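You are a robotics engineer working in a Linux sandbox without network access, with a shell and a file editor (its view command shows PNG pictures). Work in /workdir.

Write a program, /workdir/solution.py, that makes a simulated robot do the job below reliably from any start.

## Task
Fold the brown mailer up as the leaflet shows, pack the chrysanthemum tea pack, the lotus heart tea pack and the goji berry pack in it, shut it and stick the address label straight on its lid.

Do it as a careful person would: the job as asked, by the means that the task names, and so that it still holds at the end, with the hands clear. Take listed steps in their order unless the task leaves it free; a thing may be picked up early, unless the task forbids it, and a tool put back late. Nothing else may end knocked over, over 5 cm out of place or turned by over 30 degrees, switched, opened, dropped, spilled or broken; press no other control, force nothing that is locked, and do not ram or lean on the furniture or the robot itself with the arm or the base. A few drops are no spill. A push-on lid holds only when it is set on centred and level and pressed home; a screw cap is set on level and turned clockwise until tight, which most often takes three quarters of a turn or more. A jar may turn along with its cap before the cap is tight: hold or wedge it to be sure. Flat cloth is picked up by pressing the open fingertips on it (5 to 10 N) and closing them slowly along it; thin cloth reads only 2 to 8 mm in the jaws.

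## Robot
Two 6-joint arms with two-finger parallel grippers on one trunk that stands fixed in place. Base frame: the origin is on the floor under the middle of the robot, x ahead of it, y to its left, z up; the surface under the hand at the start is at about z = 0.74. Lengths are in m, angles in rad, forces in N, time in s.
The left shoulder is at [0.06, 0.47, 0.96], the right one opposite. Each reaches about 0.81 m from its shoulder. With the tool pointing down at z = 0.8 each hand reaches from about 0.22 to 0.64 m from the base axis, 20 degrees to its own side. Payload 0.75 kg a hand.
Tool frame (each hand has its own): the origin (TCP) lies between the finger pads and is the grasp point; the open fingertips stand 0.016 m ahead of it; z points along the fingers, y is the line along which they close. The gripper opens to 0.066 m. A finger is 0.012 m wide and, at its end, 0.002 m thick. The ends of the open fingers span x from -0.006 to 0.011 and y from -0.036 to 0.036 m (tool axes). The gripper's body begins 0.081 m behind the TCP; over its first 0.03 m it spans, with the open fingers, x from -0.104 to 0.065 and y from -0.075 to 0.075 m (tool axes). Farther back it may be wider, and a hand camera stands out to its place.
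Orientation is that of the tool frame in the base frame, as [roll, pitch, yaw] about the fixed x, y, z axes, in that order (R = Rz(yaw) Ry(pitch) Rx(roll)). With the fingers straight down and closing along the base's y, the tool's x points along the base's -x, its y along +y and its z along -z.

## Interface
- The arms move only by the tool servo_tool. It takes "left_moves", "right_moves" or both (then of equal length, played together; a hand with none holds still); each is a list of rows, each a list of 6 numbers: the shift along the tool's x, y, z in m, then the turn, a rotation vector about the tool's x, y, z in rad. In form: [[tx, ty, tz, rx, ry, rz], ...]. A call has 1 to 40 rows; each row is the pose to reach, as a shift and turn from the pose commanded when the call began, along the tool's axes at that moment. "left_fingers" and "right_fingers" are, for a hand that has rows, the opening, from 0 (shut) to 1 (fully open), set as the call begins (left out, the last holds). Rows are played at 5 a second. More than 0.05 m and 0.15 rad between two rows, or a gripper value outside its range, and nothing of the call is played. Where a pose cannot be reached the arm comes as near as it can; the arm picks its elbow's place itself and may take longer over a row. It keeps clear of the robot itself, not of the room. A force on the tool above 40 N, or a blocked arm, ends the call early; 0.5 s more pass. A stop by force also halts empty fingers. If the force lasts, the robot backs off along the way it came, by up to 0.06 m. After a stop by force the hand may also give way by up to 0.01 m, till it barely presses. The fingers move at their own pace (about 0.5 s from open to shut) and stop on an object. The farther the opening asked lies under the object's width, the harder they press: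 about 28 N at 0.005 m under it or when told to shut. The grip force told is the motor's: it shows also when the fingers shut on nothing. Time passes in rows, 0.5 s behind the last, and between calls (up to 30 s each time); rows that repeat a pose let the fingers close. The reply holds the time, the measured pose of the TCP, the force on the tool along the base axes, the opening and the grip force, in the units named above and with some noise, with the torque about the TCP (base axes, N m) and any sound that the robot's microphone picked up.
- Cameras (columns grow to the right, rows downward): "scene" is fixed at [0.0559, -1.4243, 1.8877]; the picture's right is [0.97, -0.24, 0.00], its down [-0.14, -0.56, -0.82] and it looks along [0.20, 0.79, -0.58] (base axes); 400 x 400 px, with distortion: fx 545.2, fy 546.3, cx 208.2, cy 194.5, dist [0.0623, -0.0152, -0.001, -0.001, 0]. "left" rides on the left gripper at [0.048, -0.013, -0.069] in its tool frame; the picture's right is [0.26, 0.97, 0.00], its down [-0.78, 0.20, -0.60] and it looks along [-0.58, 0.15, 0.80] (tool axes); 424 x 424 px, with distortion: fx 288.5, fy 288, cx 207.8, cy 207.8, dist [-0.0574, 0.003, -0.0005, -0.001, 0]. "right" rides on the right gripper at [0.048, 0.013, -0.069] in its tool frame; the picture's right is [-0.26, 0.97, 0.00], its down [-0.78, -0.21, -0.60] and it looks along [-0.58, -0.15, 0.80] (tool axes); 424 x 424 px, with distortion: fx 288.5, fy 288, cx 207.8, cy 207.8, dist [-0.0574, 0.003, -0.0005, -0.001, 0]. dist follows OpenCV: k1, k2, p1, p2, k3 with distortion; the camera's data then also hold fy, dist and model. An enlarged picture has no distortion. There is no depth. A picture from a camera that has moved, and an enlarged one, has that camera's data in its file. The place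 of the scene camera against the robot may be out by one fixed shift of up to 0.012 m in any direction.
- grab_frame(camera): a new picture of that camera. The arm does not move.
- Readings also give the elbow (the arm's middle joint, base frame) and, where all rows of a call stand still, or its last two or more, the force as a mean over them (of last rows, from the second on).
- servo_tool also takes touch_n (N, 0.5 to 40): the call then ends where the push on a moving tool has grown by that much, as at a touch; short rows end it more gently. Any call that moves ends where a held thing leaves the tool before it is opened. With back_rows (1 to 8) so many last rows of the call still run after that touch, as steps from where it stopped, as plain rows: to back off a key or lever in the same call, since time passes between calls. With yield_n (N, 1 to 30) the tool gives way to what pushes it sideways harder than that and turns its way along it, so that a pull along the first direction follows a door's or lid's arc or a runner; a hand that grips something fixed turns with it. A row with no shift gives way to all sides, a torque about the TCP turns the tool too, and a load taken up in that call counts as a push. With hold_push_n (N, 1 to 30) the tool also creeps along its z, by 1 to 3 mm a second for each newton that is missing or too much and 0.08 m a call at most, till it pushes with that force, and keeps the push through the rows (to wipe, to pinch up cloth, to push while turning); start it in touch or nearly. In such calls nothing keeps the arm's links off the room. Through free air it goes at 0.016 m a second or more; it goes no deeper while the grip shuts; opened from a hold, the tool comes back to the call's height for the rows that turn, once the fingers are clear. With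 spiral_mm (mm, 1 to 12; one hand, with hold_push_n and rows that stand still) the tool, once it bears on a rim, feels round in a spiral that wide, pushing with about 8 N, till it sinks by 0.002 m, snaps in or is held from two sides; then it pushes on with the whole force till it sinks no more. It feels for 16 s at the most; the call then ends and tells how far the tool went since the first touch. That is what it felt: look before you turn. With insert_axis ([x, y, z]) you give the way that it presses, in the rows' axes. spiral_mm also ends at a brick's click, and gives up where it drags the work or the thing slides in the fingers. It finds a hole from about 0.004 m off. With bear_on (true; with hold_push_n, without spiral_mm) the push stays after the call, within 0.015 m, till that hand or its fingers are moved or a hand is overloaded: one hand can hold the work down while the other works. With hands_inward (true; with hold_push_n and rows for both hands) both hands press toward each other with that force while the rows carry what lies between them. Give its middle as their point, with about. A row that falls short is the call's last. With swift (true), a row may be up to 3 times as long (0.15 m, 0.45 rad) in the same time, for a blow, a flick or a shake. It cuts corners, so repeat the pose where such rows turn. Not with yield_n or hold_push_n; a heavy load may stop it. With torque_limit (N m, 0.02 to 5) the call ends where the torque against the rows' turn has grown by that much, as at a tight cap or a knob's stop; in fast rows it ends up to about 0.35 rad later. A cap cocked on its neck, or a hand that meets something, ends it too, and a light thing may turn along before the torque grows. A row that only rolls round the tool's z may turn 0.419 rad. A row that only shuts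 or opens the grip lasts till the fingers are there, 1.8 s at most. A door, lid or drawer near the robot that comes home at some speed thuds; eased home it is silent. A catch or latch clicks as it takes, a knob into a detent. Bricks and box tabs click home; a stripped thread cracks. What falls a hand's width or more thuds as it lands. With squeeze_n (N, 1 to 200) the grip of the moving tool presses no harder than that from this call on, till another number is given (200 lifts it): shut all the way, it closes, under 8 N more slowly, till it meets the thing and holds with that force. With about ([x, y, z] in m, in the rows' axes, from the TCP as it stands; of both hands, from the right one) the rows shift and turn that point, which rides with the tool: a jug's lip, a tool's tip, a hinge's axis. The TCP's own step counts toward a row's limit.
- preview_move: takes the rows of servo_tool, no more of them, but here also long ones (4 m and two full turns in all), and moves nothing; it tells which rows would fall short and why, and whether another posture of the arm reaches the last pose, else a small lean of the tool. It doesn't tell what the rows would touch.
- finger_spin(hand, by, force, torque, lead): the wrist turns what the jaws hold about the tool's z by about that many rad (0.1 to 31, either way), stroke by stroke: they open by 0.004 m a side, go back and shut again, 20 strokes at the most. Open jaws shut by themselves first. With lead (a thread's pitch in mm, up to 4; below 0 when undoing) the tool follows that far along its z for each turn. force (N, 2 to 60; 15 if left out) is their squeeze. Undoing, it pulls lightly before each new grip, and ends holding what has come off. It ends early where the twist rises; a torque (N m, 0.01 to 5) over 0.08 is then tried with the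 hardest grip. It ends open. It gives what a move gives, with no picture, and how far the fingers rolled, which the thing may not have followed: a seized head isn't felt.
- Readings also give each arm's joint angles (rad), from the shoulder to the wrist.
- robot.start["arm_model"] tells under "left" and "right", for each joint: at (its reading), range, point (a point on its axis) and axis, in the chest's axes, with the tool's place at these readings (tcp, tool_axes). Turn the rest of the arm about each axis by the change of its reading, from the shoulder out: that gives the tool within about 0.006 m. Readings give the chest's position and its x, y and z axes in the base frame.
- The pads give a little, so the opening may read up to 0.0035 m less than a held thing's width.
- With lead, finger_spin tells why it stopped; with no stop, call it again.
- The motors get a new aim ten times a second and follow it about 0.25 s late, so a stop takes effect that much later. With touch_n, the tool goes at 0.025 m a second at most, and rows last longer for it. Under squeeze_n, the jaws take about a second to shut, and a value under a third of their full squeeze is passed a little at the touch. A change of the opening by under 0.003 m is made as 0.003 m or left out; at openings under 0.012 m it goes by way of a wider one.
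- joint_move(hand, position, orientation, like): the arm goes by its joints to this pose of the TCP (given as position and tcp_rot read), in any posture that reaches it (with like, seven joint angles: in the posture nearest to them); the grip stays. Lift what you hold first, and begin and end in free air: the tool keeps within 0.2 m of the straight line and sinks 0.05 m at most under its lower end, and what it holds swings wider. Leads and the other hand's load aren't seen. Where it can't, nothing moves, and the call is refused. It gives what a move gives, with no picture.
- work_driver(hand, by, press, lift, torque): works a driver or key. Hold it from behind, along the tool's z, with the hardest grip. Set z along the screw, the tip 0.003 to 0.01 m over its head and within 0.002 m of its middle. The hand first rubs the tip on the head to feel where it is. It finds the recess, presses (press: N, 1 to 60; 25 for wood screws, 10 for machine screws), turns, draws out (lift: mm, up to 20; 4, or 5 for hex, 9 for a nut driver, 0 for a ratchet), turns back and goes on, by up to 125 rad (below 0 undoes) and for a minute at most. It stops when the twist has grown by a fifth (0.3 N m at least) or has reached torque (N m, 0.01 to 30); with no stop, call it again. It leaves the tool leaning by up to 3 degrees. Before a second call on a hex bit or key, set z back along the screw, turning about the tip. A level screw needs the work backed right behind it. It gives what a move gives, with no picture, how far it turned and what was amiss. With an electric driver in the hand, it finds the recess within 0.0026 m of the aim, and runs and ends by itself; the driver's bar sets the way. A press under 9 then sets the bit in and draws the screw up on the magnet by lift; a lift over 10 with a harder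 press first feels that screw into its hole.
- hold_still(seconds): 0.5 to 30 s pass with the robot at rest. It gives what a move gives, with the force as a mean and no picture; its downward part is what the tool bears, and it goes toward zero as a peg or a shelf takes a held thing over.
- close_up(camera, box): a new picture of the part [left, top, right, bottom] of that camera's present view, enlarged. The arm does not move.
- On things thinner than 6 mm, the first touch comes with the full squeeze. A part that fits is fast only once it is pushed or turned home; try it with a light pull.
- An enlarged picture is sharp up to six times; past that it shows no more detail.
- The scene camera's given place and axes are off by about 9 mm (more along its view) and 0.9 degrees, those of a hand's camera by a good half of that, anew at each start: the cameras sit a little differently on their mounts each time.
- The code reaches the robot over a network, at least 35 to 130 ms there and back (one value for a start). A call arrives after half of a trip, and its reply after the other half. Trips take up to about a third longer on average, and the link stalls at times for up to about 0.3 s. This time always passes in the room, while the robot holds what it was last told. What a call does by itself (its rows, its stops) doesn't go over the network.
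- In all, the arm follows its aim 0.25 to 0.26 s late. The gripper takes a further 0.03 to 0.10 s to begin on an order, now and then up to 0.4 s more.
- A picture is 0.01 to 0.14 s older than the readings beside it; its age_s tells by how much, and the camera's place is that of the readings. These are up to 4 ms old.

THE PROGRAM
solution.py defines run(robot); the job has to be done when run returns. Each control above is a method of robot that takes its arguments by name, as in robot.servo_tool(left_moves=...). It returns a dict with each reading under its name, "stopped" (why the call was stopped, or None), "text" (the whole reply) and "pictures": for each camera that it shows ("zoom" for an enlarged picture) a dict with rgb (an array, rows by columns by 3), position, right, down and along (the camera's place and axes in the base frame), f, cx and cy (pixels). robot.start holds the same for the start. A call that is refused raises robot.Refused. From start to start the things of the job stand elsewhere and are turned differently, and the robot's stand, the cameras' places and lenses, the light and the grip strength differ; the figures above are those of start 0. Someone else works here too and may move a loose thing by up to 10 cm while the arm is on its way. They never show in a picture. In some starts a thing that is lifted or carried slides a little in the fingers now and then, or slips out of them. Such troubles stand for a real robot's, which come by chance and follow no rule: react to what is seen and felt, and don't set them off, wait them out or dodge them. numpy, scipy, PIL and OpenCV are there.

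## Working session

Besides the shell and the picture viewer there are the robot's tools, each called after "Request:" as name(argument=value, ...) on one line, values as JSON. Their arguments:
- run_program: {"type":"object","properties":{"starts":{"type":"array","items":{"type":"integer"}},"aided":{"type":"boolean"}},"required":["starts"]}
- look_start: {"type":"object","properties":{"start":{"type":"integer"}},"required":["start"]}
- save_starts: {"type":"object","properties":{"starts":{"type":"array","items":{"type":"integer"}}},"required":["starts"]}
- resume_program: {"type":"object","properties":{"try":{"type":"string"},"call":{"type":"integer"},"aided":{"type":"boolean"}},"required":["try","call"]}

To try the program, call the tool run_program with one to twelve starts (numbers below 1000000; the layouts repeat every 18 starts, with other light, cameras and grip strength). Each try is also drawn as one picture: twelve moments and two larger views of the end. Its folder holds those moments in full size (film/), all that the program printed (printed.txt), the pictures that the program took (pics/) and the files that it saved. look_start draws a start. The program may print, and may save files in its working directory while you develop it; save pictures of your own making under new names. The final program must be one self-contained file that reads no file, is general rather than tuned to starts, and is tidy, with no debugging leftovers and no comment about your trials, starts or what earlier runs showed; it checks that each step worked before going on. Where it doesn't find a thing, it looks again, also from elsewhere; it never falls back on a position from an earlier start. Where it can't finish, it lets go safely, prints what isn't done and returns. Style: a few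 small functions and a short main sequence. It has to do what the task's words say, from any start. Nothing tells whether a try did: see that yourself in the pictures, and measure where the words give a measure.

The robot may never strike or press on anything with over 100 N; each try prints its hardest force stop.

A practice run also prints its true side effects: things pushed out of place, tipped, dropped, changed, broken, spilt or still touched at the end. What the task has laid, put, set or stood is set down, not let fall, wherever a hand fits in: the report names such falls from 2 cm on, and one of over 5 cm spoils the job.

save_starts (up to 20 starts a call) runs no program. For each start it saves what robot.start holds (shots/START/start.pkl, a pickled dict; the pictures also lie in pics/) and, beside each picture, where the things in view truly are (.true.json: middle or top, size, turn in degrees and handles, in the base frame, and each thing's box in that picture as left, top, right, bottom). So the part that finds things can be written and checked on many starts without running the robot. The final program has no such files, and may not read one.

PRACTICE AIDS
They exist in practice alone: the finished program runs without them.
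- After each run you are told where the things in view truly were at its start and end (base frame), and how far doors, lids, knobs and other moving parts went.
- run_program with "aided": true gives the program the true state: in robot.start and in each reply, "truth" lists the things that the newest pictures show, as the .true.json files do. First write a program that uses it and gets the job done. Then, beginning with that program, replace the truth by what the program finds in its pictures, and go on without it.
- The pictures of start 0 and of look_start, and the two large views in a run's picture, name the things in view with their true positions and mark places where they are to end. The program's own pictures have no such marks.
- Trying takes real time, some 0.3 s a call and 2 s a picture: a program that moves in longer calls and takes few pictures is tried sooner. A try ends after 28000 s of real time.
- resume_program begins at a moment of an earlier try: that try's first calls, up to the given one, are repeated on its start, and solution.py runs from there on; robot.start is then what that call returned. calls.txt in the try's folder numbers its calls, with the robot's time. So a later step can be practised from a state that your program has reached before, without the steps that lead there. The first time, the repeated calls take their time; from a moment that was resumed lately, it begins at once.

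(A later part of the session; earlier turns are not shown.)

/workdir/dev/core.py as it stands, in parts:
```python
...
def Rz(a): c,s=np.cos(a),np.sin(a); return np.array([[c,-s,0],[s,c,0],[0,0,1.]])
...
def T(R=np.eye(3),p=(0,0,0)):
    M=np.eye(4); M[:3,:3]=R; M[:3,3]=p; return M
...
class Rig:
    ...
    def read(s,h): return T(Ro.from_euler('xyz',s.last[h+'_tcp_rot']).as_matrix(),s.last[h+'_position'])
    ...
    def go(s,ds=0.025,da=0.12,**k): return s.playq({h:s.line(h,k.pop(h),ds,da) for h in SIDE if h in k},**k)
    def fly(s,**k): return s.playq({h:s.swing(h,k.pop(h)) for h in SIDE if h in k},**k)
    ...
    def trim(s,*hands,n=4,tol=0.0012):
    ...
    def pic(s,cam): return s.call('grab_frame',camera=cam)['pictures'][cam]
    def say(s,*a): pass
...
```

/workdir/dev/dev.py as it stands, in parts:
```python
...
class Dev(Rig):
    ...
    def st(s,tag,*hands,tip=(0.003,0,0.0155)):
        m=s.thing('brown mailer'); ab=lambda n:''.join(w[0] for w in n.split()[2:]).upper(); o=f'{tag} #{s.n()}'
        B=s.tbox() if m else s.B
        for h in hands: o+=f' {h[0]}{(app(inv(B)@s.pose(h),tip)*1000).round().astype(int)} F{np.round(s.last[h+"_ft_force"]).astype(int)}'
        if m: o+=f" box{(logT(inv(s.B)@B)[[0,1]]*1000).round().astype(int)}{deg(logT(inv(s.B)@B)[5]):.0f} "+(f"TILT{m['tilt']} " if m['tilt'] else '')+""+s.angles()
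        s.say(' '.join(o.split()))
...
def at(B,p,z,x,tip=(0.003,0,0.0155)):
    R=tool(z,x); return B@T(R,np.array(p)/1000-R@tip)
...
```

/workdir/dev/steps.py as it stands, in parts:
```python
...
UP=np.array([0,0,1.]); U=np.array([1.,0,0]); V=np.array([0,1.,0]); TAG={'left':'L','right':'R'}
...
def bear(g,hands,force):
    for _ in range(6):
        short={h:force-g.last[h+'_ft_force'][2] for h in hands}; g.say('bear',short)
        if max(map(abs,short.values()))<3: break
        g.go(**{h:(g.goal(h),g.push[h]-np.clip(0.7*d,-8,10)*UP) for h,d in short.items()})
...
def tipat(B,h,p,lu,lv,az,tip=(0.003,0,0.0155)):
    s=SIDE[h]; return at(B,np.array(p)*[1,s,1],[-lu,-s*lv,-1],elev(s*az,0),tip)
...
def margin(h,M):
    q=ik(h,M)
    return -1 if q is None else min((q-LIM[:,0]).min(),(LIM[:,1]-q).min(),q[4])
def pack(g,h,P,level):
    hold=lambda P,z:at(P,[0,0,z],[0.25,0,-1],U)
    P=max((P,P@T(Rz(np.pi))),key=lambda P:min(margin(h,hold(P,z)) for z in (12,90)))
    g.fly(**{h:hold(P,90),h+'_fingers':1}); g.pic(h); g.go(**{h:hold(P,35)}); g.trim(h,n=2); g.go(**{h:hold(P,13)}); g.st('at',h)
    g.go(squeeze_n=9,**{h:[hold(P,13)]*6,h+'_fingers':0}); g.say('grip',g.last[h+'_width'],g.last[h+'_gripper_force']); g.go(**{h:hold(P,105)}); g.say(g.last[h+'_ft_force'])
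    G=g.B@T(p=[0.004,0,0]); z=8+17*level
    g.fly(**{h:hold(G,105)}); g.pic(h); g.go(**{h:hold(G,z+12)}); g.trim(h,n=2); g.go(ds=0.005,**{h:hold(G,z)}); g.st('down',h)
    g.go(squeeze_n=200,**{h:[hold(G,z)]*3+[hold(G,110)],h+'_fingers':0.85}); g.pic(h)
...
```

```bash
cd /workdir; cat dev/dev.py dev/steps.py dev/e.py; cat mk.sh last.sh f.sh
```

```text
# ---- development harness
import pickle, os, traceback
np.set_printoptions(precision=3,suppress=True,linewidth=220)
class Dev(Rig):
    KEEP=None
    def __init__(s,robot):
        s.f=open('log.txt','w'); s.log=[('start',{},robot.start)]; s.truth=robot.start.get('truth'); s.n0=0; s.marks={}
        super().__init__(robot); s.scene=robot.start['pictures'].get('scene'); s.fix=np.eye(4)
    def say(s,*a): print(*a,file=s.f,flush=True)
    def call(s,name,**k):
        r=super().call(name,**k)
        if 'truth' in r: s.truth=r['truth']
        if r.get('heard'): s.say('HEARD',r['heard'])
        s.log.append((name,k,dict(r,state=s.last,pose={h:s.pose(h) for h in SIDE},goal={h:s.goal(h) for h in SIDE},cmd=dict(s.cmd))))
        return r
    def fly(s,**k):
        paths={h:s.swing(h,k[h]) for h in SIDE if h in k}
        if hasattr(s,'ang'):
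            import sys; sys.path.insert(0,'/workdir/dev'); import plan; C=plan.cloud(s.B,s.ang); worst={}
            for i in range(max(map(len,paths.values()))):
                M={h:fk(h,paths[h][min(i,len(paths[h])-1)][0]) if h in paths else s.goal(h) for h in SIDE}; W={h:max(k.get(h+'_fingers',0)*0.066,s.last[h+'_width']) for h in SIDE}
                for h in paths:
                    for d,n in plan.gaps(s.B,s.ang,h,M[h],W[h],(M[OTHER[h]],W[OTHER[h]]),C,0):
                        if d<6 and n not in('sing','roll','reach'): worst[h[0]+'.'+n]=min(worst.get(h[0]+'.'+n,99),round(d))
            if worst: s.say('FLY?',s.n(),worst)
        return super().fly(**k)
    def n(s): return s.n0+len(s.log)-1
    def mark(s,name):
        s.call('hold_still',seconds=0.5); s.say('MARK',name,s.n(),'t',s.last['clock'])
        d={k:v for k,v in s.__dict__.items() if k not in('robot','f','log')}; d['n0']=s.n(); pickle.dump(d,open(f'mark_{name}.pkl','wb'))
    def resume(s,run,name):
        last=s.last; s.__dict__.update(pickle.load(open(f'/workdir/runs/{run}/mark_{name}.pkl','rb'))); s.last=last
    def thing(s,n):
        for t in s.truth or []:
            if t['name']==n: return t
    def tbox(s):
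        m=s.thing('brown mailer'); return s.fix@T(Rz(rad(m['yaw']+90)),[m['centre'][0],m['centre'][1],0.74])
    def zoom(s,P,half,cam='scene'):
        c=s.scene; p=app(inv(camT(c)),P); u,v=proj(c,p); h=min(half*c['f']/p[2],199); u=np.clip(u,h,399-h); v=np.clip(v,h,399-h)
        return s.call('close_up',camera=cam,box=[u-h,v-h,u+h,v+h])['pictures']['zoom']
    def st(s,tag,*hands,tip=(0.003,0,0.0155)):
        m=s.thing('brown mailer'); ab=lambda n:''.join(w[0] for w in n.split()[2:]).upper(); o=f'{tag} #{s.n()}'
        B=s.tbox() if m else s.B
        for h in hands: o+=f' {h[0]}{(app(inv(B)@s.pose(h),tip)*1000).round().astype(int)} F{np.round(s.last[h+"_ft_force"]).astype(int)}'
        if m: o+=f" box{(logT(inv(s.B)@B)[[0,1]]*1000).round().astype(int)}{deg(logT(inv(s.B)@B)[5]):.0f} "+(f"TILT{m['tilt']} " if m['tilt'] else '')+""+s.angles()
        s.say(' '.join(o.split()))
    def now(s):
        A={NAMES[t['name'][13:]]:t['now'] for t in s.truth or [] if 'now' in t}; C={NAMES[t['name'][13:]]:t['centre'] for t in s.truth or [] if 'now' in t}
        B=inv(s.fix)@(s.tbox() if s.thing('brown mailer') else s.B); free=[k for k in ('back','lid','front','outerL','outerR') if k not in A and any(PANELS[c][0]==k for c in A)]
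        if 'lid' in free and 'back' not in A and 'back' not in free: free.append('back')
        if free:
            mid=lambda k:(np.min(PANELS[k][3],0)+np.max(PANELS[k][3],0))/2; old=getattr(s,'ang',{})
            def res(x): F=frames({**old,**A,**dict(zip(free,x))}); return np.concatenate([app(B@F[k],np.r_[mid(k),1.5]/1000)-C[k] for k in A])*1000
            from scipy.optimize import least_squares
            A.update(zip(free,least_squares(res,[old.get(k,0)+1. for k in free]).x.round(0)))
        return A
    def see(s,*need):
        s.ang=dict(getattr(s,'ang',{})); mid=lambda k:app(s.B,spot(s.ang,k,*np.mean(PANELS[k][3],0))/1000); got=set()
        tries=[(k,d) for d in (0.07,0.15) for k in need+('base',)]+[(None,c) for c in ('scene','right','left')]
        for k,how in tries:
            if k in got: continue
            s.pic(how) if k is None else s.zoom(mid(k),how)
            s.ang.update(s.now()); got|=set(s.now())
            if s.thing('brown mailer'): s.B=s.tbox(); got.add('base')
            if got>=set(need+('base',)): break
        else: s.say('unseen',set(need+('base',))-got)
        return s.B
    def watch(s,*ks):
        s.zoom(app(s.B,np.mean([spot(s.ang,k,*np.mean(PANELS[k][3],0)) for k in ks],0)/1000),0.05)
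    def angles(s): return ' '.join(f'{k}={v:.0f}' for k,v in sorted(s.now().items()) if abs(v)>1.5)
    def begin(s):
        [s.sync(h) for h in SIDE]; B0=s.tbox(); s.B=calibrate(s,B0); s.fix=s.B@inv(B0); s.mark('cal')
def run(robot):
    g=Dev(robot)
    try: main(g)
    except Exception: g.say(traceback.format_exc())
    finally: pickle.dump(g.log,open('log.pkl','wb'))
def at(B,p,z,x,tip=(0.003,0,0.0155)):
    R=tool(z,x); return B@T(R,np.array(p)/1000-R@tip)
def variant(): return int(os.getcwd().split('start')[-1])//18
NAMES={'front wall':'front','back wall':'back','lid':'lid','tuck flap':'tuck'}
for a_,b_ in (('left','L'),('right','R')): NAMES.update({f'{a_} {k}':v+b_ for k,v in {'front ear':'fear','back ear':'bear','outer wall':'outer','wall top':'top','inner wall':'inner','lid wing':'wing'}.items()})
def peek(g,h,P,half):
    c=g.pic(h); p=app(inv(g.pose(h)@g.mount[h]),P); u,v=proj(c,p); r=min(half*c['f']/p[2],199); u=np.clip(u,r,423-r); v=np.clip(v,r,423-r)
    return g.call('close_up',camera=h,box=[u-r,v-r,u+r,v+r])['pictures']['zoom']
# ---- steps
UP=np.array([0,0,1.]); U=np.array([1.,0,0]); V=np.array([0,1.,0]); TAG={'left':'L','right':'R'}
def place(x,y,yaw=0): return T(Rz(rad(yaw)),[x,y,0.74])
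def shifted(M,d): return T(p=d)@M
def rise(g,*hands,dz=0.06): g.go(**{h:[shifted(g.goal(h),0.008*UP),shifted(g.goal(h),dz*UP)] for h in hands})
def holder(B,h,u,v,z,lean=0.6,back=0.0,x=None): return at(B,[u,SIDE[h]*v,z],[back,-SIDE[h]*lean,-1],-U if x is None else x)
def slide(g,goal,v=150):
    B=g.B; H=lambda B,h,z:tipat(B,h,[0,v,z],0,0.25,180)
    g.fly(**{h:H(B,h,110) for h in SIDE},left_fingers=0,right_fingers=0)
    g.go(**{h:H(B,h,15) for h in SIDE}); g.go(ds=0.006,**{h:[H(B,h,3),(H(B,h,3),-5*UP)] for h in SIDE}); bear(g,SIDE,13); g.st('slide',*SIDE)
    slip={h:miss(g,h)*[1,1,0] for h in SIDE}; way=interp(B,goal,0.005,0.03)
    g.go(**{h:[(H(M,h,3),g.push[h]+3*unit(H(goal,h,3)[:3,3]-H(B,h,3)[:3,3])) for M in way] for h in SIDE})
    for _ in range(3): g.go(**{h:(g.goal(h),g.push[h]+700*(miss(g,h)*[1,1,0]-slip[h])) for h in SIDE}); g.st('slide',*SIDE)
    g.go(**{h:[H(goal,h,12),H(goal,h,110)] for h in SIDE})
    g.see(); g.say('slid',(logT(inv(goal)@g.B)[[0,1,5]]*1000).round())
def miss(g,h): return app(g.goal(h),TIP)-app(g.pose(h),TIP)
def bear(g,hands,force):
    for _ in range(6):
        short={h:force-g.last[h+'_ft_force'][2] for h in hands}; g.say('bear',short)
        if max(map(abs,short.values()))<3: break
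        g.go(**{h:(g.goal(h),g.push[h]-np.clip(0.7*d,-8,10)*UP) for h,d in short.items()})
def crease(g,h,n,limit=27,steps=8):
    for _ in range(steps):
        more=min(np.clip(800*miss(g,h)@n,-4,4),limit+np.array(g.last[h+'_ft_force'])@n)
        g.go(**{h:(g.goal(h),g.push[h]+more*n)}); g.st('sink',h)
def hold(g,h,u,v,force=15,**k):
    H=lambda z:holder(g.B,h,u,v,z,**k)
    g.go(**{h:[H(80),H(15)],h+'_fingers':0}); g.go(ds=0.006,**{h:[H(5),(H(5),-6*UP)]}); bear(g,[h],force+5)
def pad(B,n,z,side,w):
    R=tool(z,np.cross(n,z)*np.sign(np.cross(n,z)@side)); tip=np.array([0.008 if R[2,0]<0 else -0.002,np.sign(R[:,1]@n)*w/2,0.0155])
    return lambda p:at(B,p,z,R[:,0],tip),tip
def prise(g,h,hinge,c,n,t,out,side,w,force,top=72,ds=0.008):
    c=np.array(c,float); arc=lambda a:spot({hinge:a},hinge,*c)
    for stroke in range(4):
        B=g.see(hinge); a0=g.ang.get(hinge,0); g.st(f'prise {hinge} {a0}')
        if a0>25: return True
        P,tip=pad(B,n,-UP-out*n-side*t,t,w); e=arc(a0); depth=min(e[2],12); sink=-depth*(UP+(out+0.1)*n+side*t)
        g.go(**{h:[P(e+8*n+40*UP),P(e+sink+7*n+8*UP)],h+'_fingers':w/0.066}); g.trim(h)
        way=[P(e+sink+6*n),(P(e+sink+6*n),-2*UP),(P(e+sink),-2*UP),(P(e+sink),B[:3,:3]@(-force*n)-2*UP)]; g.go(ds=0.003,**{h:way}); g.st('load',h,tip=tip)
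        g.go(ds=ds,**{h:[(P(arc(a)+sink),(B@frames({hinge:a})[hinge])[:3,:3]@(-force*np.interp(a,[30,60,80],[1,0.5,0.2])*n+2*UP)) for a in np.linspace(a0,top,int(top/8))[1:]]}); g.st('top',h,tip=tip)
        g.go(**{h:[P(arc(min(top,70))+sink),P(arc(min(top,70))+20*UP),P(arc(min(top,70))*[0,0,1]+c+20*UP+8*n)]})
def lift_lid(g,h):
    s=SIDE[h]; hold(g,OTHER[h],-45,15,x=-s*V); n=np.array([.94,s*.345,0]); t=np.array([-.345,s*.94,0]); c=[226.5,s*102.5,0]
    g.fly(**{h:pad(g.B,n,-UP-0.25*n-0.35*t,t,0.05)[0](c+80*UP)})
    prise(g,h,'back',c,n,t,0.25,0.35,0.05,7.5,top=98,ds=0.015); g.go(**{h:shifted(g.goal(h),[-0.05,s*0.12,0])})
def lift_front(g,h):
    s=SIDE[h]; c=[-124,s*25,0]
    g.fly(**{h:pad(g.B,-U,-UP+0.1*U-0.03*s*V,s*V,0.066)[0](c+80*UP+60*s*V)}); press(g,OTHER[h],30,20,0,0.55,-90,27)
    prise(g,h,'front',c,-U,s*V,0.1,0.03,0.066,11,ds=0.006); g.go(**{h:shifted(g.goal(h),[0,s*0.03,0.03])})
def drag(g,h,d,force=8):
    M=g.goal(h); f=3*unit(d); F=g.push[h]
    g.go(ds=0.005,**{h:[(M,-force*UP),(shifted(M,d),-force*UP+f),(shifted(M,d),-force*UP+f),(shifted(M,d),F)]})
def dwell(g,t=5): g.call('hold_still',seconds=t)
def fold_front(g,h,top=143):
    s=SIDE[h]; B=g.see('front'); a0=g.ang['front']; tip=[0.008,0,0.0155]; R=B[:3,:3]
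    edge=lambda a,d:tipat(B,h,spot({'front':a},'front',-124,40)+d*np.array([-0.22,-0.45,-1]),0,0.45,0,tip)
    face=lambda a,r:tipat(B,h,spot({'front':a},'front',-59-r,35),-0.25,0.35,0,tip); N=lambda a,f:R@frames({'front':a})['front'][:3,2]*f
    g.fly(**{h:shifted(edge(a0,-40),[-0.012,0,0]),h+'_fingers':0}); g.go(**{h:shifted(edge(a0,20),[-0.006,0,0])}); g.st('ready',h,tip=tip)
    g.go(ds=0.008,**{h:[(edge(a,np.interp(a,[a0,100],[20,10])),N(a,4)) for a in np.linspace(a0,100,6)]+[(face(a,55),N(a,f)) for a,f in ((120,5),(135,6),(top,8))]}); g.st('over',h,tip=tip)
    crease(g,h,N(top,1)); g.watch('front'); g.st('held',h,tip=tip)
    g.go(**{h:[face(130,55),face(110,60),face(90,70),face(90,110)]}); g.see('front'); g.st('free')
def tipat(B,h,p,lu,lv,az,tip=(0.003,0,0.0155)):
    s=SIDE[h]; return at(B,np.array(p)*[1,s,1],[-lu,-s*lv,-1],elev(s*az,0),tip)
def park(g,*hands):
    g.fly(**{h:tipat(g.B,h,[-100,170,200],-0.2,0.25,135) for h in hands},**{h+'_fingers':1 for h in hands})
def look(g,*need):
    g.call('hold_still',seconds=0.5); [g.pic(h) for h in SIDE]; return g.see(*need)
def press(g,h,u,v,lu,lv,az,force,w=0,z=3):
    H=lambda z:tipat(g.B,h,[u,v,z],lu,lv,az)
    g.fly(**{h:H(110),h+'_fingers':w}); g.go(**{h:H(z+12)}); g.go(ds=0.006,**{h:[H(z+2),(H(z+2),-6*UP)]}); bear(g,[h],force); g.st('held',h)
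def fold_back(g,h,top=150):
    s=SIDE[h]; o=OTHER[h]; press(g,o,0,190,0,0.45,-90,27,1); B=g.see('back','lid'); a0=g.ang['back']; lid=g.ang['lid']; R=B[:3,:3]
    edge=lambda a,d,out=4:tipat(B,h,spot({'back':a,'lid':lid},'lid',226.5+out,102.5)+d*np.array([0,-0.55,-1]),0,0.55,-90)
    N=lambda a,f:R@frames({'back':a})['back'][:3,2]*f
    g.fly(**{h:edge(a0,-30,14),h+'_fingers':0}); g.go(**{h:[edge(a0,0,18),edge(a0,25,22),edge(a0,25,10)]}); g.st('ready',h)
    K=[(60,150,108,-14,.3,.55),(80,150,105,-8,.7,.55),(95,150,98,-2,.85,.55),(110,130,80,-1,.85,.5),(125,100,55,-1,.7,.4),(136,70,30,-1,.5,.3),(top,57,20,-1,.3,.3)]
    key=lambda a,r,v,z,lu,lv:tipat(B,h,spot({'back':a},'back',59+r,v,z),lu,lv,-90)
    g.go(ds=0.012,**{h:[(key(*k),N(k[0],(300+200*(k[0]>140))/k[1])) for k in K]})
    crease(g,h,N(top,1)); g.watch('back'); g.st('held',h)
    g.go(**{h:[key(*k) for k in [(140,55,20,-1,.3,.3),(125,55,50,-1,.7,.4),(100,60,80,-3,.85,.55),(80,90,150,-20,.7,.7),(80,150,220,-20,.5,.7)]]}); g.see('back','lid'); g.st('free'); g.zoom(app(B,[0,0,0.08]),0.2)
def leave(g,*hands): rise(g,*hands,dz=0.1); park(g,*hands)
def back_ear(g,h,top=155):
    e='bear'+TAG[h]; B=g.see('back',e); a=g.ang['back']; f0=min(0,g.ang.get(e,0))-25
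    key=lambda phi,rho,r,lu=0.1,az=0:tipat(B,h,spot({'back':a,'bearL':phi},'bearL',59+r,95+rho,-4),lu,1.1,az); out=B[:3,:3]@[0,SIDE[h]*0.04,0.06]
    g.fly(**{h:shifted(key(f0,46,32),out+0.06*UP),h+'_fingers':0}); g.go(**{h:[shifted(key(f0,46,32),out),key(f0,52,50)]}); g.trim(h); g.go(**{h:key(f0,46,34)}); g.watch(e); g.st('ready',h)
    g.go(ds=0.01,**{h:[key(*k) for k in [(0,44,34),(30,42,32),(60,42,32,0),(90,42,34,-.1,10),(120,42,36,-.2,15),(top,42,38,-.35,20)]]})
    crease(g,h,(B@frames({'back':a,e:top})[e])[:3,2],steps=6); g.watch(e); g.st('held',h)
    g.go(**{h:[key(120,42,40,-.3,15),key(90,42,44,-.3,15),key(60,48,60,-.3,15),shifted(key(60,48,60,-.3,15),out+[-0.03,0,0.03])]}); g.see(e,'back'); g.st('free')
def right_back(g,h):
    B=g.B; a=g.ang['back']; key=lambda a,v:tipat(B,h,spot({'back':a},'back',59+135,v,-5),0.3,1.1,0)
    g.go(**{h:[key(95,200),key(a-12,200),key(a-12,128)]}); g.st('ready',h); g.go(ds=0.015,**{h:[key(b,128) for b in np.linspace(a,90,4)]}); g.st('pushed',h); dwell(g,2)
    g.go(**{h:[key(70,135),key(70,200)]}); g.see('back'); g.st('free')
def front_ear(g,h):
    e='fear'+TAG[h]; B=g.see('front',e); a=g.ang['front']; f0=min(0,g.ang.get(e,0))-15; s=SIDE[h]
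    key=lambda phi,rho,r,z,y,lu=-0.12:tipat(B,h,spot({'front':a,'fearL':phi},'fearL',-59-r,95+rho,z),lu,0.22,-90,(0.003,s*y/1000,0.0155))
    g.fly(**{h:key(f0,44,130,-2,22),h+'_fingers':44/66}); g.go(**{h:[key(f0,44,24,-2,22)]}); g.watch(e); g.st('ready',h)
    for k in [(0,44,24,-2),(30,42,22,-3),(60,40,24,-5),(100,40,28,-5)]: g.go(ds=0.01,**{h:key(*k,22)}); g.st(f'{k[0]}',h)
    dwell(g,2); g.go(**{h:[key(70,44,40,-5,22),key(50,48,90,-5,22)]}); g.st('half')
    g.go(**{h:[key(22,44,90,-3,-33,0),key(22,44,38,-3,-33,0)],h+'_fingers':1}); g.st('ready',h)
    for k in [(60,42,38,-5),(90,40,38,-5),(130,40,38,-4)]: g.go(ds=0.01,**{h:key(*k,-33,0)}); g.st(f'{k[0]}',h)
    wall=lambda r,w:tipat(B,h,spot({'front':a},'front',-59-r,62,0),0,0.22,-90,(0.003,s*w/2000,0.0155))
    g.go(**{h:[wall(38,22)]*3,h+'_fingers':22/66}); dwell(g,4); g.watch(e); g.st('held',h)
    g.go(**{h:[wall(38,44),wall(110,44)],h+'_fingers':1}); g.see(e,'front'); g.st('free')
def pitched(B,a): c=np.array([0.0605,0,0]); return B@T(Ry(rad(a)),c-Ry(rad(a))@c)
def on_flap(a,psi,r,z): return spot({'outerL':a,'topL':psi/2,'innerL':psi/2},'innerL',-5,170.2+r,z)
def lift_side(g,h,tilt=30):
    s=SIDE[h]; o,t,i=[k+TAG[h] for k in ('outer','top','inner')]; B=g.see(); k=OTHER[h]; held=g.goal(k); F=g.push[k]
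    key=lambda p,lv=0.45:tipat(B,h,p,0,lv,180,(0.003,s*0.025,0.0155)); rock=lambda a:pitched(B,a)@inv(B)@held
    g.fly(**{h:key([-20,243,130]),h+'_fingers':50/66}); g.go(**{k:[rock(a) for a in np.linspace(0,tilt,5)]}); g.st('tilted',k)
    g.go(**{h:[key(p) for p in ([-20,243,60],[-20,240,38],[-20,215,28])]}); g.watch(o,t,i); g.st('under',h)
    g.go(**{k:[rock(a) for a in np.linspace(tilt,0,5)]+[(held,F)],h:[key([-20,v,z]) for v,z in np.linspace([215,28],[204,42],6)]}); g.watch(o,t,i); g.st('lowered',h,k)
    g.go(ds=0.015,**{h:[key(on_flap(a,15,40,-3)) for a in np.linspace(30,90,6)]}); dwell(g,3); g.watch(o,t,i); g.st('up',h,k)
    g.go(**{h:[key(on_flap(70,10,42,-3)),key(on_flap(50,10,45,-3)),key([-5,200,150])]}); g.see(o,t,i); g.st('free')
def roll_side(g,h):
    s=SIDE[h]; o,t,i=[k+TAG[h] for k in ('outer','top','inner')]; B=g.see(o,t,i); a0=g.ang[o]; p0=g.ang[t]+g.ang[i]; on=on_flap
    key=lambda p,w=66,lv=0.0:tipat(B,h,p,-0.17,lv,0,(0.003,s*(w/2+1)/1000,0.0155))
    e=on(a0,p0,63,0); g.fly(**{h:key(e+[0,18,50],20,0.15),h+'_fingers':20/66}); g.go(**{h:key(e+[0,18,-24],20,0.15)}); g.st('ready',h)
    g.go(ds=0.012,**{h:[key(on(a,p0,63,0)+[0,6,-22],20,0.15) for a in np.linspace(a0,80,4)]})
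    p=on(90,p0,63,0)+[0,6,-22]; g.go(**{h:key(p,66,0.15)}); g.go(**{h:[key(p,66,0.15)]*2,h+'_fingers':1}); g.watch(o,t,i); g.st('up',h)
    for psi,r,z in ((30,43,-8),(60,43,-5),(90,43,-1)): g.go(ds=0.012,**{h:key(on(90,psi,r,z),lv=0.1)}); g.watch(o,t,i); g.st(f'psi{psi}',h)
    for psi,r in ((115,48),(135,54),(155,58)):
        p=on(90,psi,r,-1); w=104-p[1]; g.go(ds=0.012,**{h:[key(p,w)]*2,h+'_fingers':w/66}); g.watch(o,t,i); g.st(f'psi{psi} w{g.last[h+"_width"]}',h)
    g.clicks=0
    for z in (18,24,30):
        pinch=lambda z:tipat(B,h,[-5,95,z],-0.17,0,0)
        g.go(squeeze_n=15,**{h:[pinch(z)]*7,h+'_fingers':0}); g.watch(o,t,i); g.st(f'shut w{g.last[h+"_width"]} {g.last[h+"_gripper_force"]}',h)
        for f in (6,12,18):
            if g.clicks<2: g.go(ds=0.004,**{h:[(pinch(z-f/2),-f*UP)]*2}); g.watch(o,t,i); g.st(f'down{f}',h)
        if g.clicks>1: break
        g.go(squeeze_n=3,**{h:[pinch(z-9)]*4+[pinch(z+6)]})
    g.go(squeeze_n=200,**{h:[pinch(z-9)]*2+[pinch(90)],h+'_fingers':0.4}); g.see(o,t,i); g.st('free')
    top=lambda z:tipat(g.B,h,[0,93,z],-0.17,0,0)
    g.go(**{h:[top(90)]*2+[top(78)],h+'_fingers':0}); g.go(ds=0.004,**{h:[top(68),(top(68),-10*UP)]}); g.st('top',h); g.go(**{h:[top(72),top(130)]}); g.see(o,t,i); g.st('free')
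def clamp(g,h,force=15):
    B=g.see('front'); a=g.ang['front']; H=lambda r:tipat(B,h,spot({'front':a},'front',-59-r,40,1.5),-np.tan(rad(90-a)),0.45,-90)
    g.fly(**{h:H(130),h+'_fingers':0.45}); g.go(**{h:H(38)}); g.go(squeeze_n=200,**{h:[H(38)]*4,h+'_fingers':0}); bear(g,[h],force); g.st('clamp',h)
def unclamp(g,h):
    M=g.goal(h); g.go(**{h:[M]*3+[shifted(M,0.09*UP)],h+'_fingers':0.45})
def seat(g,h):
    top=lambda z:tipat(g.B,h,[0,93,z],-0.17,0,0)
    g.fly(**{h:top(130),h+'_fingers':0}); g.go(**{h:top(78)}); g.go(ds=0.004,**{h:[top(69),(top(69),-5*UP)]}); bear(g,[h],15); g.st('top',h); g.go(**{h:[top(72),top(130)]})
def margin(h,M):
    q=ik(h,M)
    return -1 if q is None else min((q-LIM[:,0]).min(),(LIM[:,1]-q).min(),q[4])
def pack(g,h,P,level):
    hold=lambda P,z:at(P,[0,0,z],[0.25,0,-1],U)
    P=max((P,P@T(Rz(np.pi))),key=lambda P:min(margin(h,hold(P,z)) for z in (12,90)))
    g.fly(**{h:hold(P,90),h+'_fingers':1}); g.pic(h); g.go(**{h:hold(P,35)}); g.trim(h,n=2); g.go(**{h:hold(P,13)}); g.st('at',h)
    g.go(squeeze_n=9,**{h:[hold(P,13)]*6,h+'_fingers':0}); g.say('grip',g.last[h+'_width'],g.last[h+'_gripper_force']); g.go(**{h:hold(P,105)}); g.say(g.last[h+'_ft_force'])
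    G=g.B@T(p=[0.004,0,0]); z=8+17*level
    g.fly(**{h:hold(G,105)}); g.pic(h); g.go(**{h:hold(G,z+12)}); g.trim(h,n=2); g.go(ds=0.005,**{h:hold(G,z)}); g.st('down',h)
    g.go(squeeze_n=200,**{h:[hold(G,z)]*3+[hold(G,110)],h+'_fingers':0.85}); g.pic(h)
def lidat(g,**k): return {'back':g.ang['back'],'lid':g.ang['lid'],**k}
def fold_tuck(g,h,top=115):
    s=SIDE[h]; B=g.see('back','lid','tuck')
    def key(a,v=62):
        F=frames(lidat(g,tuck=a))['tuck']; return B@F@at(np.eye(4),[238.7+34,s*v,1.5],[-0.25,-s,0],-U)
    g.fly(**{h:key(0,130),h+'_fingers':0.55}); g.go(**{h:key(0)}); g.go(squeeze_n=200,**{h:[key(0)]*3,h+'_fingers':0}); g.st('grip',h)
    for a in np.linspace(0,top,5)[1:]: g.go(**{h:[key(a-top/8),key(a)]}); g.watch('tuck','lid'); g.st(f'{a} w{g.last[h+"_width"]}',h)
    dwell(g,3); g.go(**{h:[key(a) for a in (100,85,70)]}); g.go(**{h:[key(70)]*2+[key(70,160)],h+'_fingers':0.55}); g.see('tuck','lid'); g.st('free')
def fold_wing(g,h):
    s=SIDE[h]; e='wing'+TAG[h]; B=g.see('back','lid',e); L=B@frames(lidat(g))['lid']
    def key(a,d,z,w=66):
        p=spot({'wingL':a},'wingL',124+55,87+d,z)*[1,s,1]; return at(L,p,[-0.3,-s,0],-U,(0.003,-s*(w/2+1)/1000,0.0155))
    g.fly(**{h:key(-15,90,-12),h+'_fingers':1}); g.go(**{h:key(-15,38,-8)}); g.st('ready',h)
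    for k in [(0,38,-6),(30,40,-2),(60,40,-2),(90,40,-2),(120,40,-2)]: g.go(ds=0.01,**{h:key(*k)}); g.watch(e,'lid'); g.st(f'{k[0]}',h)
    for a,w in ((140,40),(160,18)): g.go(ds=0.01,**{h:[key(a,42,-2,w)]*3,h+'_fingers':w/66}); g.watch(e,'lid'); g.st(f'{a} w{g.last[h+"_width"]}',h)
    dwell(g,4); g.go(**{h:[key(130,46,-2,60)]*2+[key(100,50,-4),key(60,70,-10),key(30,110,-10)],h+'_fingers':1}); g.see(e,'lid'); g.st('free')
def main(g):
    g.resume('050_start3','sideR'); seat(g,'right'); park(g,'right')
    for n,(x,y,a) in enumerate([(.521,.203,-4),(.532,.29,-11),(.543,.378,-5)]): pack(g,'left',g.fix@place(x,y,a),n)
    park(g,'left'); look(g); g.mark('packed')
    clamp(g,'right'); fold_tuck(g,'left'); g.mark('tuck'); fold_wing(g,'left'); park(g,'left'); g.mark('wingL')
#!/bin/bash
cd /workdir; cat dev/core.py dev/model.py dev/dev.py dev/steps.py "$@" > solution.py; python3 -m py_compile solution.py
#!/bin/bash
# last.sh [ncols size count pattern]: log + montage of the last run
cd /workdir; d=$(ls -d runs/* | tail -1); echo $d; grep -v "^view\|^bear\|^sink\|^     \|^  File" $d/log.txt | cut -c1-230
f=$(ls $d/pics/*.png | grep -v "/000_" | grep "${4:-.}" | tail -n ${3:-12}); [ -n "$f" ] && python3 mont.py pics/a.png ${1:-3} ${2:-400} $f
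sed 's/bear[LR]=[89][09] //g;s/fear[LR]=[89][09] //g;s/inner[LR]=8[5-9] //g;s/outer[LR]=[89][09] //g;s/top[LR]=9. *//g' | cut -c1-170
```

```bash
cd /workdir; cat dev/plan.py dev/viz.py dev/lg.py; ls runs | tail -5; ls start0/pics shots/3 shots/3/pics; cat shots/3/pics/000_scene.true.json | head -c 5000
```

```text
"""fast offline clearance"""
from viz import *
from functools import lru_cache
UP=np.array([0,0,1.]); U=np.array([1.,0,0]); V=np.array([0,1.,0]); TAG={'left':'L','right':'R'}
def place(x,y,yaw=0): return T(Rz(rad(yaw)),[x,y,0.74])
@lru_cache(None)
def hulls(h,w):
    P=parts(h,w); out={}
    for k,v in P.items():
        E=np.unique(ConvexHull(v).equations.round(6),axis=0); out[k]=(E,v,surface(v,0.012))
    return out
def cloud(B,ang):
    F=frames(ang); P=[app(B@F[n],grid(n)) for n in PANELS]; return np.vstack(P),np.concatenate([[i]*len(p) for i,p in enumerate(P)])
PN=list(PANELS); ROOM=[265]
def gaps(B,ang,h,M,w=0.,other=None,C=None,tipfree=0.014):
    """sorted list (gap mm, what); points within tipfree of a finger tip are left out"""
    P,I=C or cloud(B,ang); Q=app(inv(M),P); out=[]
    keep=np.minimum(norm(Q-[0.003,w/2,0.0155],axis=1),norm(Q-[0.003,-w/2,0.0155],axis=1))>tipfree
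    keep&=norm(Q-[0,0,-0.08],axis=1)<0.2; Q=Q[keep]; I=I[keep]
    q=ik(h,M)
    if not okq(q): out.append((-50,'REACH'))
    else:
        wr=chain(h,q)[3]; out.append((min(60,(0.604-norm(wr-[0.06,SIDE[h]*0.47,0.96]))*1000),'reach'))
        if abs(q[4])<0.25: out.append((abs(q[4])*40,'sing'))
        out.append((min(60,(3.05-abs(q[5]))*100),'roll'))
    for k,(E,v,S) in hulls(h,round(w,3)).items():
        if len(Q):
            d=(Q@E[:,:3].T+E[:,3]).max(1); i=d.argmin(); out.append((d[i]*1000-1.5,f'{k[:4]}-{PN[I[i]]}'))
        W=app(M,S)
        if 'fing' in k: out.append((app(M,v[4:])[:,2].min()*1000-740,'fing-table'))
        else: out.append((W[:,2].min()*1000-740,k+'-table'))
        out.append((np.maximum(W[:,0]-0.16,W[:,2]-0.833).min()*1000-20,k+'-platform'))
        if ROOM:
            Wb=app(inv(B),W)*1000; out.append((np.maximum(ROOM[0]-np.abs(Wb[:,1]),Wb[:,2]-82).min(),k+'-feeder')); out.append((np.maximum(np.maximum(90-Wb[:,0],165-np.abs(Wb[:,1])),Wb[:,2]-25).min(),k+'-packs'))
        if other is not None:
            Wo=app(inv(other[0]),W); out+=[((Wo@Eo[:,:3].T+Eo[:,3]).max(1).min()*1000-15,f'{k[:4]}-OTHER.{ko[:4]}') for ko,(Eo,_,_) in hulls(OTHER[h],round(other[1],3)).items()]
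    return sorted(out)
def show(tag,G,lim=12):
    seen={}
    for d,k in G:
        if d<lim: seen.setdefault(k,d)
    print(tag,' '.join(f'{k}:{d:.0f}' for k,d in list(seen.items())[:6]) or f'ok {G[0][1]}:{G[0][0]:.0f}')
def lean(B,p,lu,lv,az,tip=(0.003,0,0.0155)):
    """tool whose body leans by lu, lv (tangents); x axis toward azimuth az"""
    return at(B,p,[-lu,-lv,-1],elev(az,0),tip)
def search(B,ang,h,p,w=0.,other=None,tip=(0.003,0,0.0155),azs=range(0,360,30),L=np.arange(-1,1.01,0.25),top=5,skip=()):
    C=cloud(B,ang); R=[]
    for az in azs:
        best=None
        for lu in L:
            for lv in L:
                M=lean(B,p,lu,lv,az,tip)
                if not okq(ik(h,M)): continue
                G=[g for g in gaps(B,ang,h,M,w,other,C) if not any(s in g[1] for s in skip)]; sc=min(d*(3 if k.startswith('fing') and d>0 else 1) for d,k in G)
                if best is None or sc>best[0]: best=(sc,az,lu,lv,G)
        if best: R.append(best)
    for sc,az,lu,lv,G in sorted(R,key=lambda r:-r[0])[:top]: show(f'  {sc:.0f} az{az} lu{lu:.2f} lv{lv:.2f}',G,20)
def score(G,k=2.5): return min(min(d*(k if n.startswith('fing') and d>0 else 1) for d,n in G),25)
def path_search(B,keys,h,w=0.,other=None,tip=(0.003,0,0.0155),azs=range(0,360,30),L=np.arange(-.9,.91,.3),top=3,skip=()):
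    """keys: list of (ang,p)"""
    R=[]; Cs=[cloud(B,k[0]) for k in keys]
    for az in azs:
        row=[]
        for (ang,p,*sk),C in zip(keys,Cs):
            def f(lu,lv):
                M=lean(B,p,lu,lv,az,tip)
                if not okq(ik(h,M)) or np.hypot(lu,lv)>1.1: return -99,lu,lv,[]
                G=[g for g in gaps(B,ang,h,M,w,other,C) if not any(s in g[1] for s in list(skip)+sk)]; return score(G)-0.5*np.hypot(lu,lv),lu,lv,G
            b=max((f(a,c) for a in L for c in L),key=lambda r:r[0])
            for d in (0.15,0.07): b=max([b]+[f(b[1]+i*d,b[2]+j*d) for i in (-1,0,1) for j in (-1,0,1) if i or j],key=lambda r:r[0])
            row.append(b)
        R.append((min(b[0] for b in row),az,row))
    for sc,az,row in sorted(R,key=lambda r:-r[0])[:top]:
        print(f'az{az} {sc:.0f}')
        for b in row: show(f'   {b[0]:.0f} ({b[1]:.2f},{b[2]:.2f})',b[3][:3],20)
def _cand(a):
    B,ang,p,h,w,other,tip,azs,LU,LV,skip=a; C=cloud(B,ang); out=[]
    for az in azs:
        for lu in LU:
            for lv in LV:
                if np.hypot(lu,lv)>2.1: continue
                t=tip(tool([-lu,-lv,-1],elev(az,0)),ang) if callable(tip) else tip; M=lean(B,p,lu,lv,az,t); q=ik(h,M)
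                if not okq(q,0.15) or q[4]<0.3: continue
                G=[g for g in gaps(B,ang,h,M,w,other,C) if not any(s in g[1] for s in skip)]; out.append((score(G),az,lu,lv,q,G[:4],M))
    return out
def dp(B,keys,h,w=0.,other=None,tip=(0.003,0,0.0155),azs=range(-30,301,30),LU=np.arange(-.8,.81,.2),LV=np.arange(-.4,1.01,.2),skip=(),cap=12,turn=4.,top=2):
    """keys: (ang,p,*skip). best chain of (az,lu,lv)"""
    from multiprocessing import Pool
    global _tip
    with Pool(2) as P: S=P.map(_cand,[(B,k[0],k[1],h,w,other,tip,azs,LU,LV,tuple(skip)+tuple(k[2:])) for k in keys])
    pen=lambda c:np.array([max(0,cap-x[0])**2/10 for x in c]); cost=pen(S[0]); back=[]
    for a,b in zip(S,S[1:]):
        D=np.array([x[4] for x in a])[:,None]-np.array([x[4] for x in b])[None]; t=cost[:,None]+turn*(D[...,3:]**2).sum(-1); back.append(t.argmin(0)); cost=t.min(0)+pen(b)
    used=[]
    for i in np.argsort(cost):
        ch=[i]
        for bk in back[::-1]: ch.append(bk[ch[-1]])
        ch=[S[j][k] for j,k in enumerate(ch[::-1])]
        if any(abs(ch[0][1]-u[0])<50 and abs(ch[-1][1]-u[1])<50 for u in used): continue
        used.append((ch[0][1],ch[-1][1])); print(f'cost {cost[i]:.1f}')
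        for c in ch: show(f'   az{c[1]} ({c[2]:.1f},{c[3]:.1f})',c[5],15)
        if len(used)>=top: break
import sys; sys.path.insert(0,'/workdir/dev')
from core import *
exec(open('/workdir/dev/model.py').read())
from scipy.spatial import ConvexHull, cKDTree
np.set_printoptions(precision=2,suppress=True,linewidth=200)
def bx(x,y,z): return np.array([[a,b,c] for a in x for b in y for c in z],float)
def parts(h,w):
    w=w*500; P={}
    for s in (1,-1):
        P['finger%d'%s]=np.vstack([bx([-2,8],[s*w,s*(w+2)],[15.5]),bx([-27,22],[s*(w+7),s*(w+33)],[-55]),bx([-27,22],[s*(w+7),s*(w+35)],[-81])])
    P['rail']=bx([-28,25],[-75,75],[-111,-81]); P['motor']=bx([-40,35],[-38,38],[-165,-111]); P['wrist']=bx([-30,30],[-30,30],[-215,-165])
    P['d405']=bx([-104,-28],[-24,24],[-135,-85]); P['cam']=bx([42,66],[-SIDE[h]*15-12,-SIDE[h]*15+12],[-95,-66])
    return {k:v/1000 for k,v in P.items()}
def solids(h,M,w,q=None):
    S={k:app(M,v) for k,v in parts(h,w).items()}
    if q is not None:
        _,sh,el,wr=chain(h,q); R=tool(wr-el,[0.01,0,1]); S['forearm']=app(T(R,el),bx([-.025,.025],[-.03,.03],[0,0.3]))
    return S
def surface(V,step=0.005):
    out=[V]
    for t in ConvexHull(V).simplices:
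        a,b,c=V[t]; n=int(max(norm(a-b),norm(a-c),norm(b-c))/step)+1; i,j=np.mgrid[:n+1,:n+1]; k=i+j<=n
        out.append(a+np.outer(i[k]/n,b-a)+np.outer(j[k]/n,c-a))
    return np.vstack(out)
_G={}
def grid(name,step=3):
    if name not in _G:
        P=np.array(PANELS[name][3],np.float32); lo=P.min(0); hi=P.max(0)
        G=[(u,v) for u in np.arange(lo[0],hi[0],step*2) for v in np.arange(lo[1],hi[1],step*2) if cv2.pointPolygonTest(P,(float(u),float(v)),False)>=0]
        for a,b in zip(P,np.roll(P,1,0)): G+=list(np.linspace(a,b,int(norm(a-b)/2)+2))
        _G[name]=np.c_[np.array(G),np.full(len(G),1.5)]/1000
    return _G[name]
def sdist(V,P):
    E=ConvexHull(V).equations; return (P@E[:,:3].T+E[:,3]).max(1).min()
def clear(B,ang,hands,lim=0.008):
    """list of near things: hands={h:(M,w)}"""
    F=frames(ang); out=[]; S={}
    for h,(M,w) in hands.items():
        q=ik(h,M)
        if not okq(q): out.append(f'{h[0]}:REACH {q}'); q=None
        elif abs(q[4])<0.2: out.append(f'{h[0]}:sing{q[4]:.2f}')
        S[h]=solids(h,M,w,q)
        for k,V in S[h].items():
            for n in PANELS:
                d=sdist(V,app(B@F[n],grid(n)))-0.0015
                if d<(0.003 if 'fing' in k else lim): out.append(f'{h[0]}.{k}-{n}:{d*1000:.0f}')
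            z=V[:,2].min()-0.74
            if z<(0 if 'fing' in k else lim): out.append(f'{h[0]}.{k}-table:{z*1000:.0f}')
            P=surface(V,0.02); d=np.maximum(P[:,0]-0.16,P[:,2]-0.833).min()
            if d<0.02 and k!='forearm': out.append(f'{h[0]}.{k}-platform:{d*1000:.0f}')
    if len(S)==2:
        best=min((sdist(V,surface(U,0.01)),a,b) for a,V in S['left'].items() for b,U in S['right'].items())
        if best[0]<0.03: out.append(f'hands {best[1]}-{best[2]}:{best[0]*1000:.0f}')
    return out
def render(B,ang,hands,eye,look=(0,0,0.05),f=700,n=400):
    C=B@T(tool(np.array(look)-eye,np.cross(np.array(look)-eye,[0,0,1])),eye); c=dict(f=f,cx=n/2,cy=n/2); im=np.full((n,n,3),200,np.uint8); F=frames(ang); tri=[]
    for name in PANELS: tri.append((app(B@F[name],np.c_[PANELS[name][3],np.full(len(PANELS[name][3]),1.5)]/1000),(220,180,110)))
    for h,(M,w) in hands.items():
        q=ik(h,M)
        for V in solids(h,M,w,q).values(): tri+=[(V[t],(90,90,160) if h=='left' else (160,90,90)) for t in ConvexHull(V).simplices]
    Z=np.full((n,n),9.); ys,xs=np.mgrid[:n,:n]; ray=np.stack([(xs-n/2)/f,(ys-n/2)/f,np.ones((n,n))],-1)
    for P,col in tri:
        Pc=app(inv(C),P)
        if Pc[:,2].min()<0.02: continue
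        N=np.cross(Pc-Pc.mean(0),np.roll(Pc,1,0)-Pc.mean(0)).sum(0)
        if norm(N)<1e-9: continue
        N=unit(N); m=np.zeros((n,n),np.uint8); p=proj(c,Pc).round().astype(np.int32); cv2.fillPoly(m,[p],1)
        if col[0]==220: cv2.polylines(m,[p],True,2)
        z=(Pc[0]@N)/(ray@N+1e-9); k=(m>0)&(z<Z)&(z>0); Z[k]=z[k]; im[k]=np.array(col)*(0.55+0.45*abs(N@unit([.3,.5,.8]))); im[k&(m==2)]=40
    return im
def overlay(c,S,k=2):
    im=cv2.resize(c['rgb'],None,fx=k,fy=k,interpolation=cv2.INTER_CUBIC); im=(255*(im/255.)**0.55).astype(np.uint8)
    for V in S.values():
        p=(proj(c,app(inv(camT(c)),V))*k).astype(np.int32); cv2.polylines(im,[cv2.convexHull(p)],True,(255,0,0),1)
    return im
def at(B,p,z,x,tip=(0.003,0,0.0155)):
    R=tool(z,x); return B@T(R,np.array(p)/1000-R@tip)
def save(ims,cols=4,name='a'):
    ims=list(ims)+[ims[0]*0]*(-len(ims)%cols); cv2.imwrite(f'/workdir/pics/{name}.png',np.vstack([np.hstack(ims[i:i+cols]) for i in range(0,len(ims),cols)])[...,::-1])
import pickle,sys,numpy as np,glob
np.set_printoptions(precision=1,suppress=True,linewidth=200)
d=sys.argv[1] if len(sys.argv)>1 else sorted(glob.glob('runs/*'))[-1]
L=pickle.load(open(d+'/log.pkl','rb')); h=sys.argv[2] if len(sys.argv)>2 else 'left'
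for i,(n,k,r) in enumerate(L[1:],1):
    if n in('servo_tool','hold_still'):
        nx=L[min(i+1,len(L)-1)][2]
        print(i,n[:5],len(k.get(h+'_moves',[])),r['pose'][h][:3,3]*1000,'err',(r['pose'][h][:3,3]-nx['goal'][h][:3,3])*1000,'cmd',(nx['cmd'][h][:3,3]-nx['goal'][h][:3,3])*1000,r['state'][h+'_ft_force'],[l[:150] for l in r['text'].split('\n') if not l.startswith(('left_','right_','chest','clock'))])
047_start3
048_start3
049_start3
050_start3
051_start3
shots/3:
pics
start.pkl

shots/3/pics:
000_left.json
000_left.png
000_left.true.json
000_right.json
000_right.png
000_right.true.json
000_scene.json
000_scene.png
000_scene.true.json

start0/pics:
000_left.json
000_left.png
000_right.json
000_right.png
000_scene.json
000_scene.png
{"time_s": 0.0, "things": [{"name": "brown mailer", "centre": [0.328, -0.001, 0.741], "size": [0.196, 0.118, 0.003], "yaw": -94.0, "tilt": 0, "foot_top_z": [0.74, 0.743], "box": [245, 184, 290, 242]}, {"name": "chrysanthemum tea pack", "centre": [0.521, 0.203, 0.756], "size": [0.09, 0.045, 0.017], "yaw": -4.0, "tilt": 0, "foot_top_z": [0.748, 0.765], "box": [175, 257, 214, 281]}, {"name": "brown mailer inside", "top": [0.332, -0.001, 0.743], "size": [0.152, 0.091], "yaw": -94.0}, {"name": "lotus heart tea pack", "centre": [0.532, 0.29, 0.756], "size": [0.09, 0.045, 0.017], "yaw": -11.0, "tilt": 0, "foot_top_z": [0.748, 0.765], "box": [164, 288, 207, 318]}, {"name": "goji berry pack", "centre": [0.543, 0.378, 0.756], "size": [0.09, 0.045, 0.017], "yaw": -5.0, "tilt": 0, "foot_top_z": [0.748, 0.765], "box": [153, 327, 199, 357]}, {"name": "address label", "centre": [0.382, -0.39, 0.815], "size": [0.06, 0.085, 0.0], "yaw": -79.0, "tilt": 0, "foot_top_z": [0.814, 0.816], "box": [235, 101, 264, 113]}, {"name": "brown mailer left inner wall",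 "centre": [0.34, 0.201, 0.742], "handles": [[0.342, 0.225, 0.742]], "moves": "turns", "axis": [1.0, -0.06, 0.0], "pivot": [0.338, 0.169, 0.742], "now": -0.0, "shut_open": [90.0, 0.0], "box": [245, 261, 290, 290]}, {"name": "brown mailer left wall top", "centre": [0.338, 0.165, 0.742], "moves": "turns", "axis": [1.0, -0.06, 0.0], "pivot": [0.338, 0.162, 0.742], "now": -0.0, "shut_open": [90.0, 0.0], "box": [245, 258, 290, 266]}, {"name": "brown mailer left outer wall", "centre": [0.336, 0.13, 0.741], "moves": "turns", "axis": [1.0, -0.06, 0.0], "pivot": [0.334, 0.097, 0.741], "now": 0.0, "shut_open": [90.0, 0.0], "box": [244, 237, 292, 264]}, {"name": "brown mailer right front ear", "centre": [0.23, -0.117, 0.741], "handles": [[0.233, -0.137, 0.741]], "moves": "turns", "axis": [-1.0, 0.06, 0.0], "pivot": [0.23, -0.09, 0.741], "now": -0.0, "shut_open": [90.0, 0.0], "box": [296, 181, 310, 190]}, {"name": "brown mailer right outer wall", "centre": [0.32, -0.132, 0.741], "moves": "turns", "axis": [-1.0, 0.06, 0.0], "pivot": [0.322, -0.099, 0.741], "now": 0.0, "shut_open": [90.0, 0.0], "box": [249, 169, 276, 186]}, {"name": "brown mailer front wall", "centre": [0.237, 0.005, 0.741], "moves": "turns", "axis": [0.06, 1.0, 0.0], "pivot": [0.269, 0.003, 0.741], "now": 0.0, "shut_open": [90.0, 0.0], "box": [289, 189, 315, 243]}, {"name": "brown mailer right wall top", "centre": [0.318, -0.168, 0.741], "moves": "turns", "axis": [-1.0, 0.06, 0.0], "pivot": [0.318, -0.164, 0.741], "now": -0.0, "shut_open": [90.0, 0.0]}, {"name": "brown mailer left back ear", "centre": [0.425, 0.114, 0.741], "handles": [[0.423, 0.135, 0.741]], "moves": "turns", "axis": [1.0, -0.06, 0.0], "pivot": [0.426, 0.088, 0.741], "now": 0.0, "shut_open": [90.0, 0.0], "box": [222, 234, 245, 254]}, {"name": "brown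 mailer left front ear", "centre": [0.245, 0.125, 0.741], "handles": [[0.251, 0.146, 0.741]], "moves": "turns", "axis": [1.0, -0.06, 0.0], "pivot": [0.242, 0.099, 0.741], "now": -0.0, "shut_open": [90.0, 0.0], "box": [291, 241, 314, 261]}, {"name": "brown mailer right inner wall", "centre": [0.316, -0.203, 0.741], "handles": [[0.314, -0.227, 0.741]], "moves": "turns", "axis": [-1.0, 0.06, 0.0], "pivot": [0.317, -0.171, 0.741], "now": -0.0, "shut_open": [90.0, 0.0]}]}
```

View /workdir/start0/pics/000_scene.png

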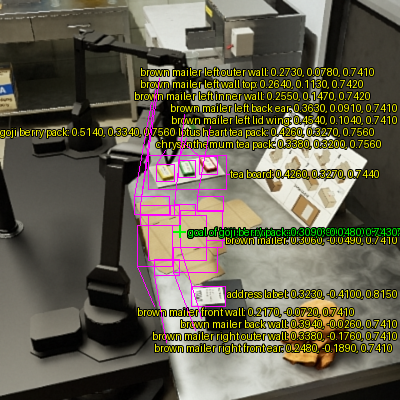

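```bash
cd /workdir; python3 - <<'E'
s=open('dev/steps.py').read()
a=s.index('def pack(g'); b=s.index('def lidat')
s=s[:a]+'''def pack(g,h,P,level):
    hold=lambda P,z:at(P,[0,0,z],[0.25,0,-1],U); via=hold(g.B@T(p=[-0.01,0.25,0]),115)
    P=max((P,P@T(Rz(np.pi))),key=lambda P:min(margin(h,hold(P,z)) for z in (12,90)))
    g.fly(**{h:[via,hold(P,100)],h+'_fingers':1}); g.pic(h); g.go(**{h:hold(P,35)}); g.trim(h,n=2); g.go(**{h:hold(P,13)}); g.st('at',h)
    g.go(squeeze_n=9,**{h:[hold(P,13)]*6,h+'_fingers':0}); g.say('grip',g.last[h+'_width'],g.last[h+'_gripper_force']); g.go(**{h:hold(P,115)})
    G=g.B@T(p=[0.004,0,0]); z=8+17*level
    g.fly(**{h:via}); g.go(**{h:hold(G@T(p=[-0.01,0,0]),110)}); g.pic(h); g.go(**{h:[hold(G,80),hold(G,z+12)]}); g.trim(h,n=2); g.go(ds=0.005,**{h:hold(G,z)}); g.st('down',h)
    g.go(squeeze_n=200,**{h:[hold(G,z)]*3+[hold(G,80),hold(G@T(p=[-0.01,0,0]),115)],h+'_fingers':0.85}); g.pic(h); g.go(**{h:via})
'''+s[b:]
s=s.replace("top=lambda z:tipat(g.B,h,[0,93,z],-0.17,0,0)\n    g.fly(**{h:top(130),h+'_fingers':0}); g.go(**{h:top(78)}); g.go(ds=0.004,**{h:[top(69),(top(69),-5*UP)]}); bear(g,[h],15)","top=lambda z:tipat(g.B,h,[0,91,z],-0.17,0,0)\n    g.fly(**{h:top(130),h+'_fingers':0}); g.go(**{h:top(78)}); g.go(ds=0.004,**{h:[top(69),(top(69),-5*UP)]}); bear(g,[h],21)")
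open('dev/steps.py','w').write(s)
E
./mk.sh dev/e.py
```

```text
(no output)
```

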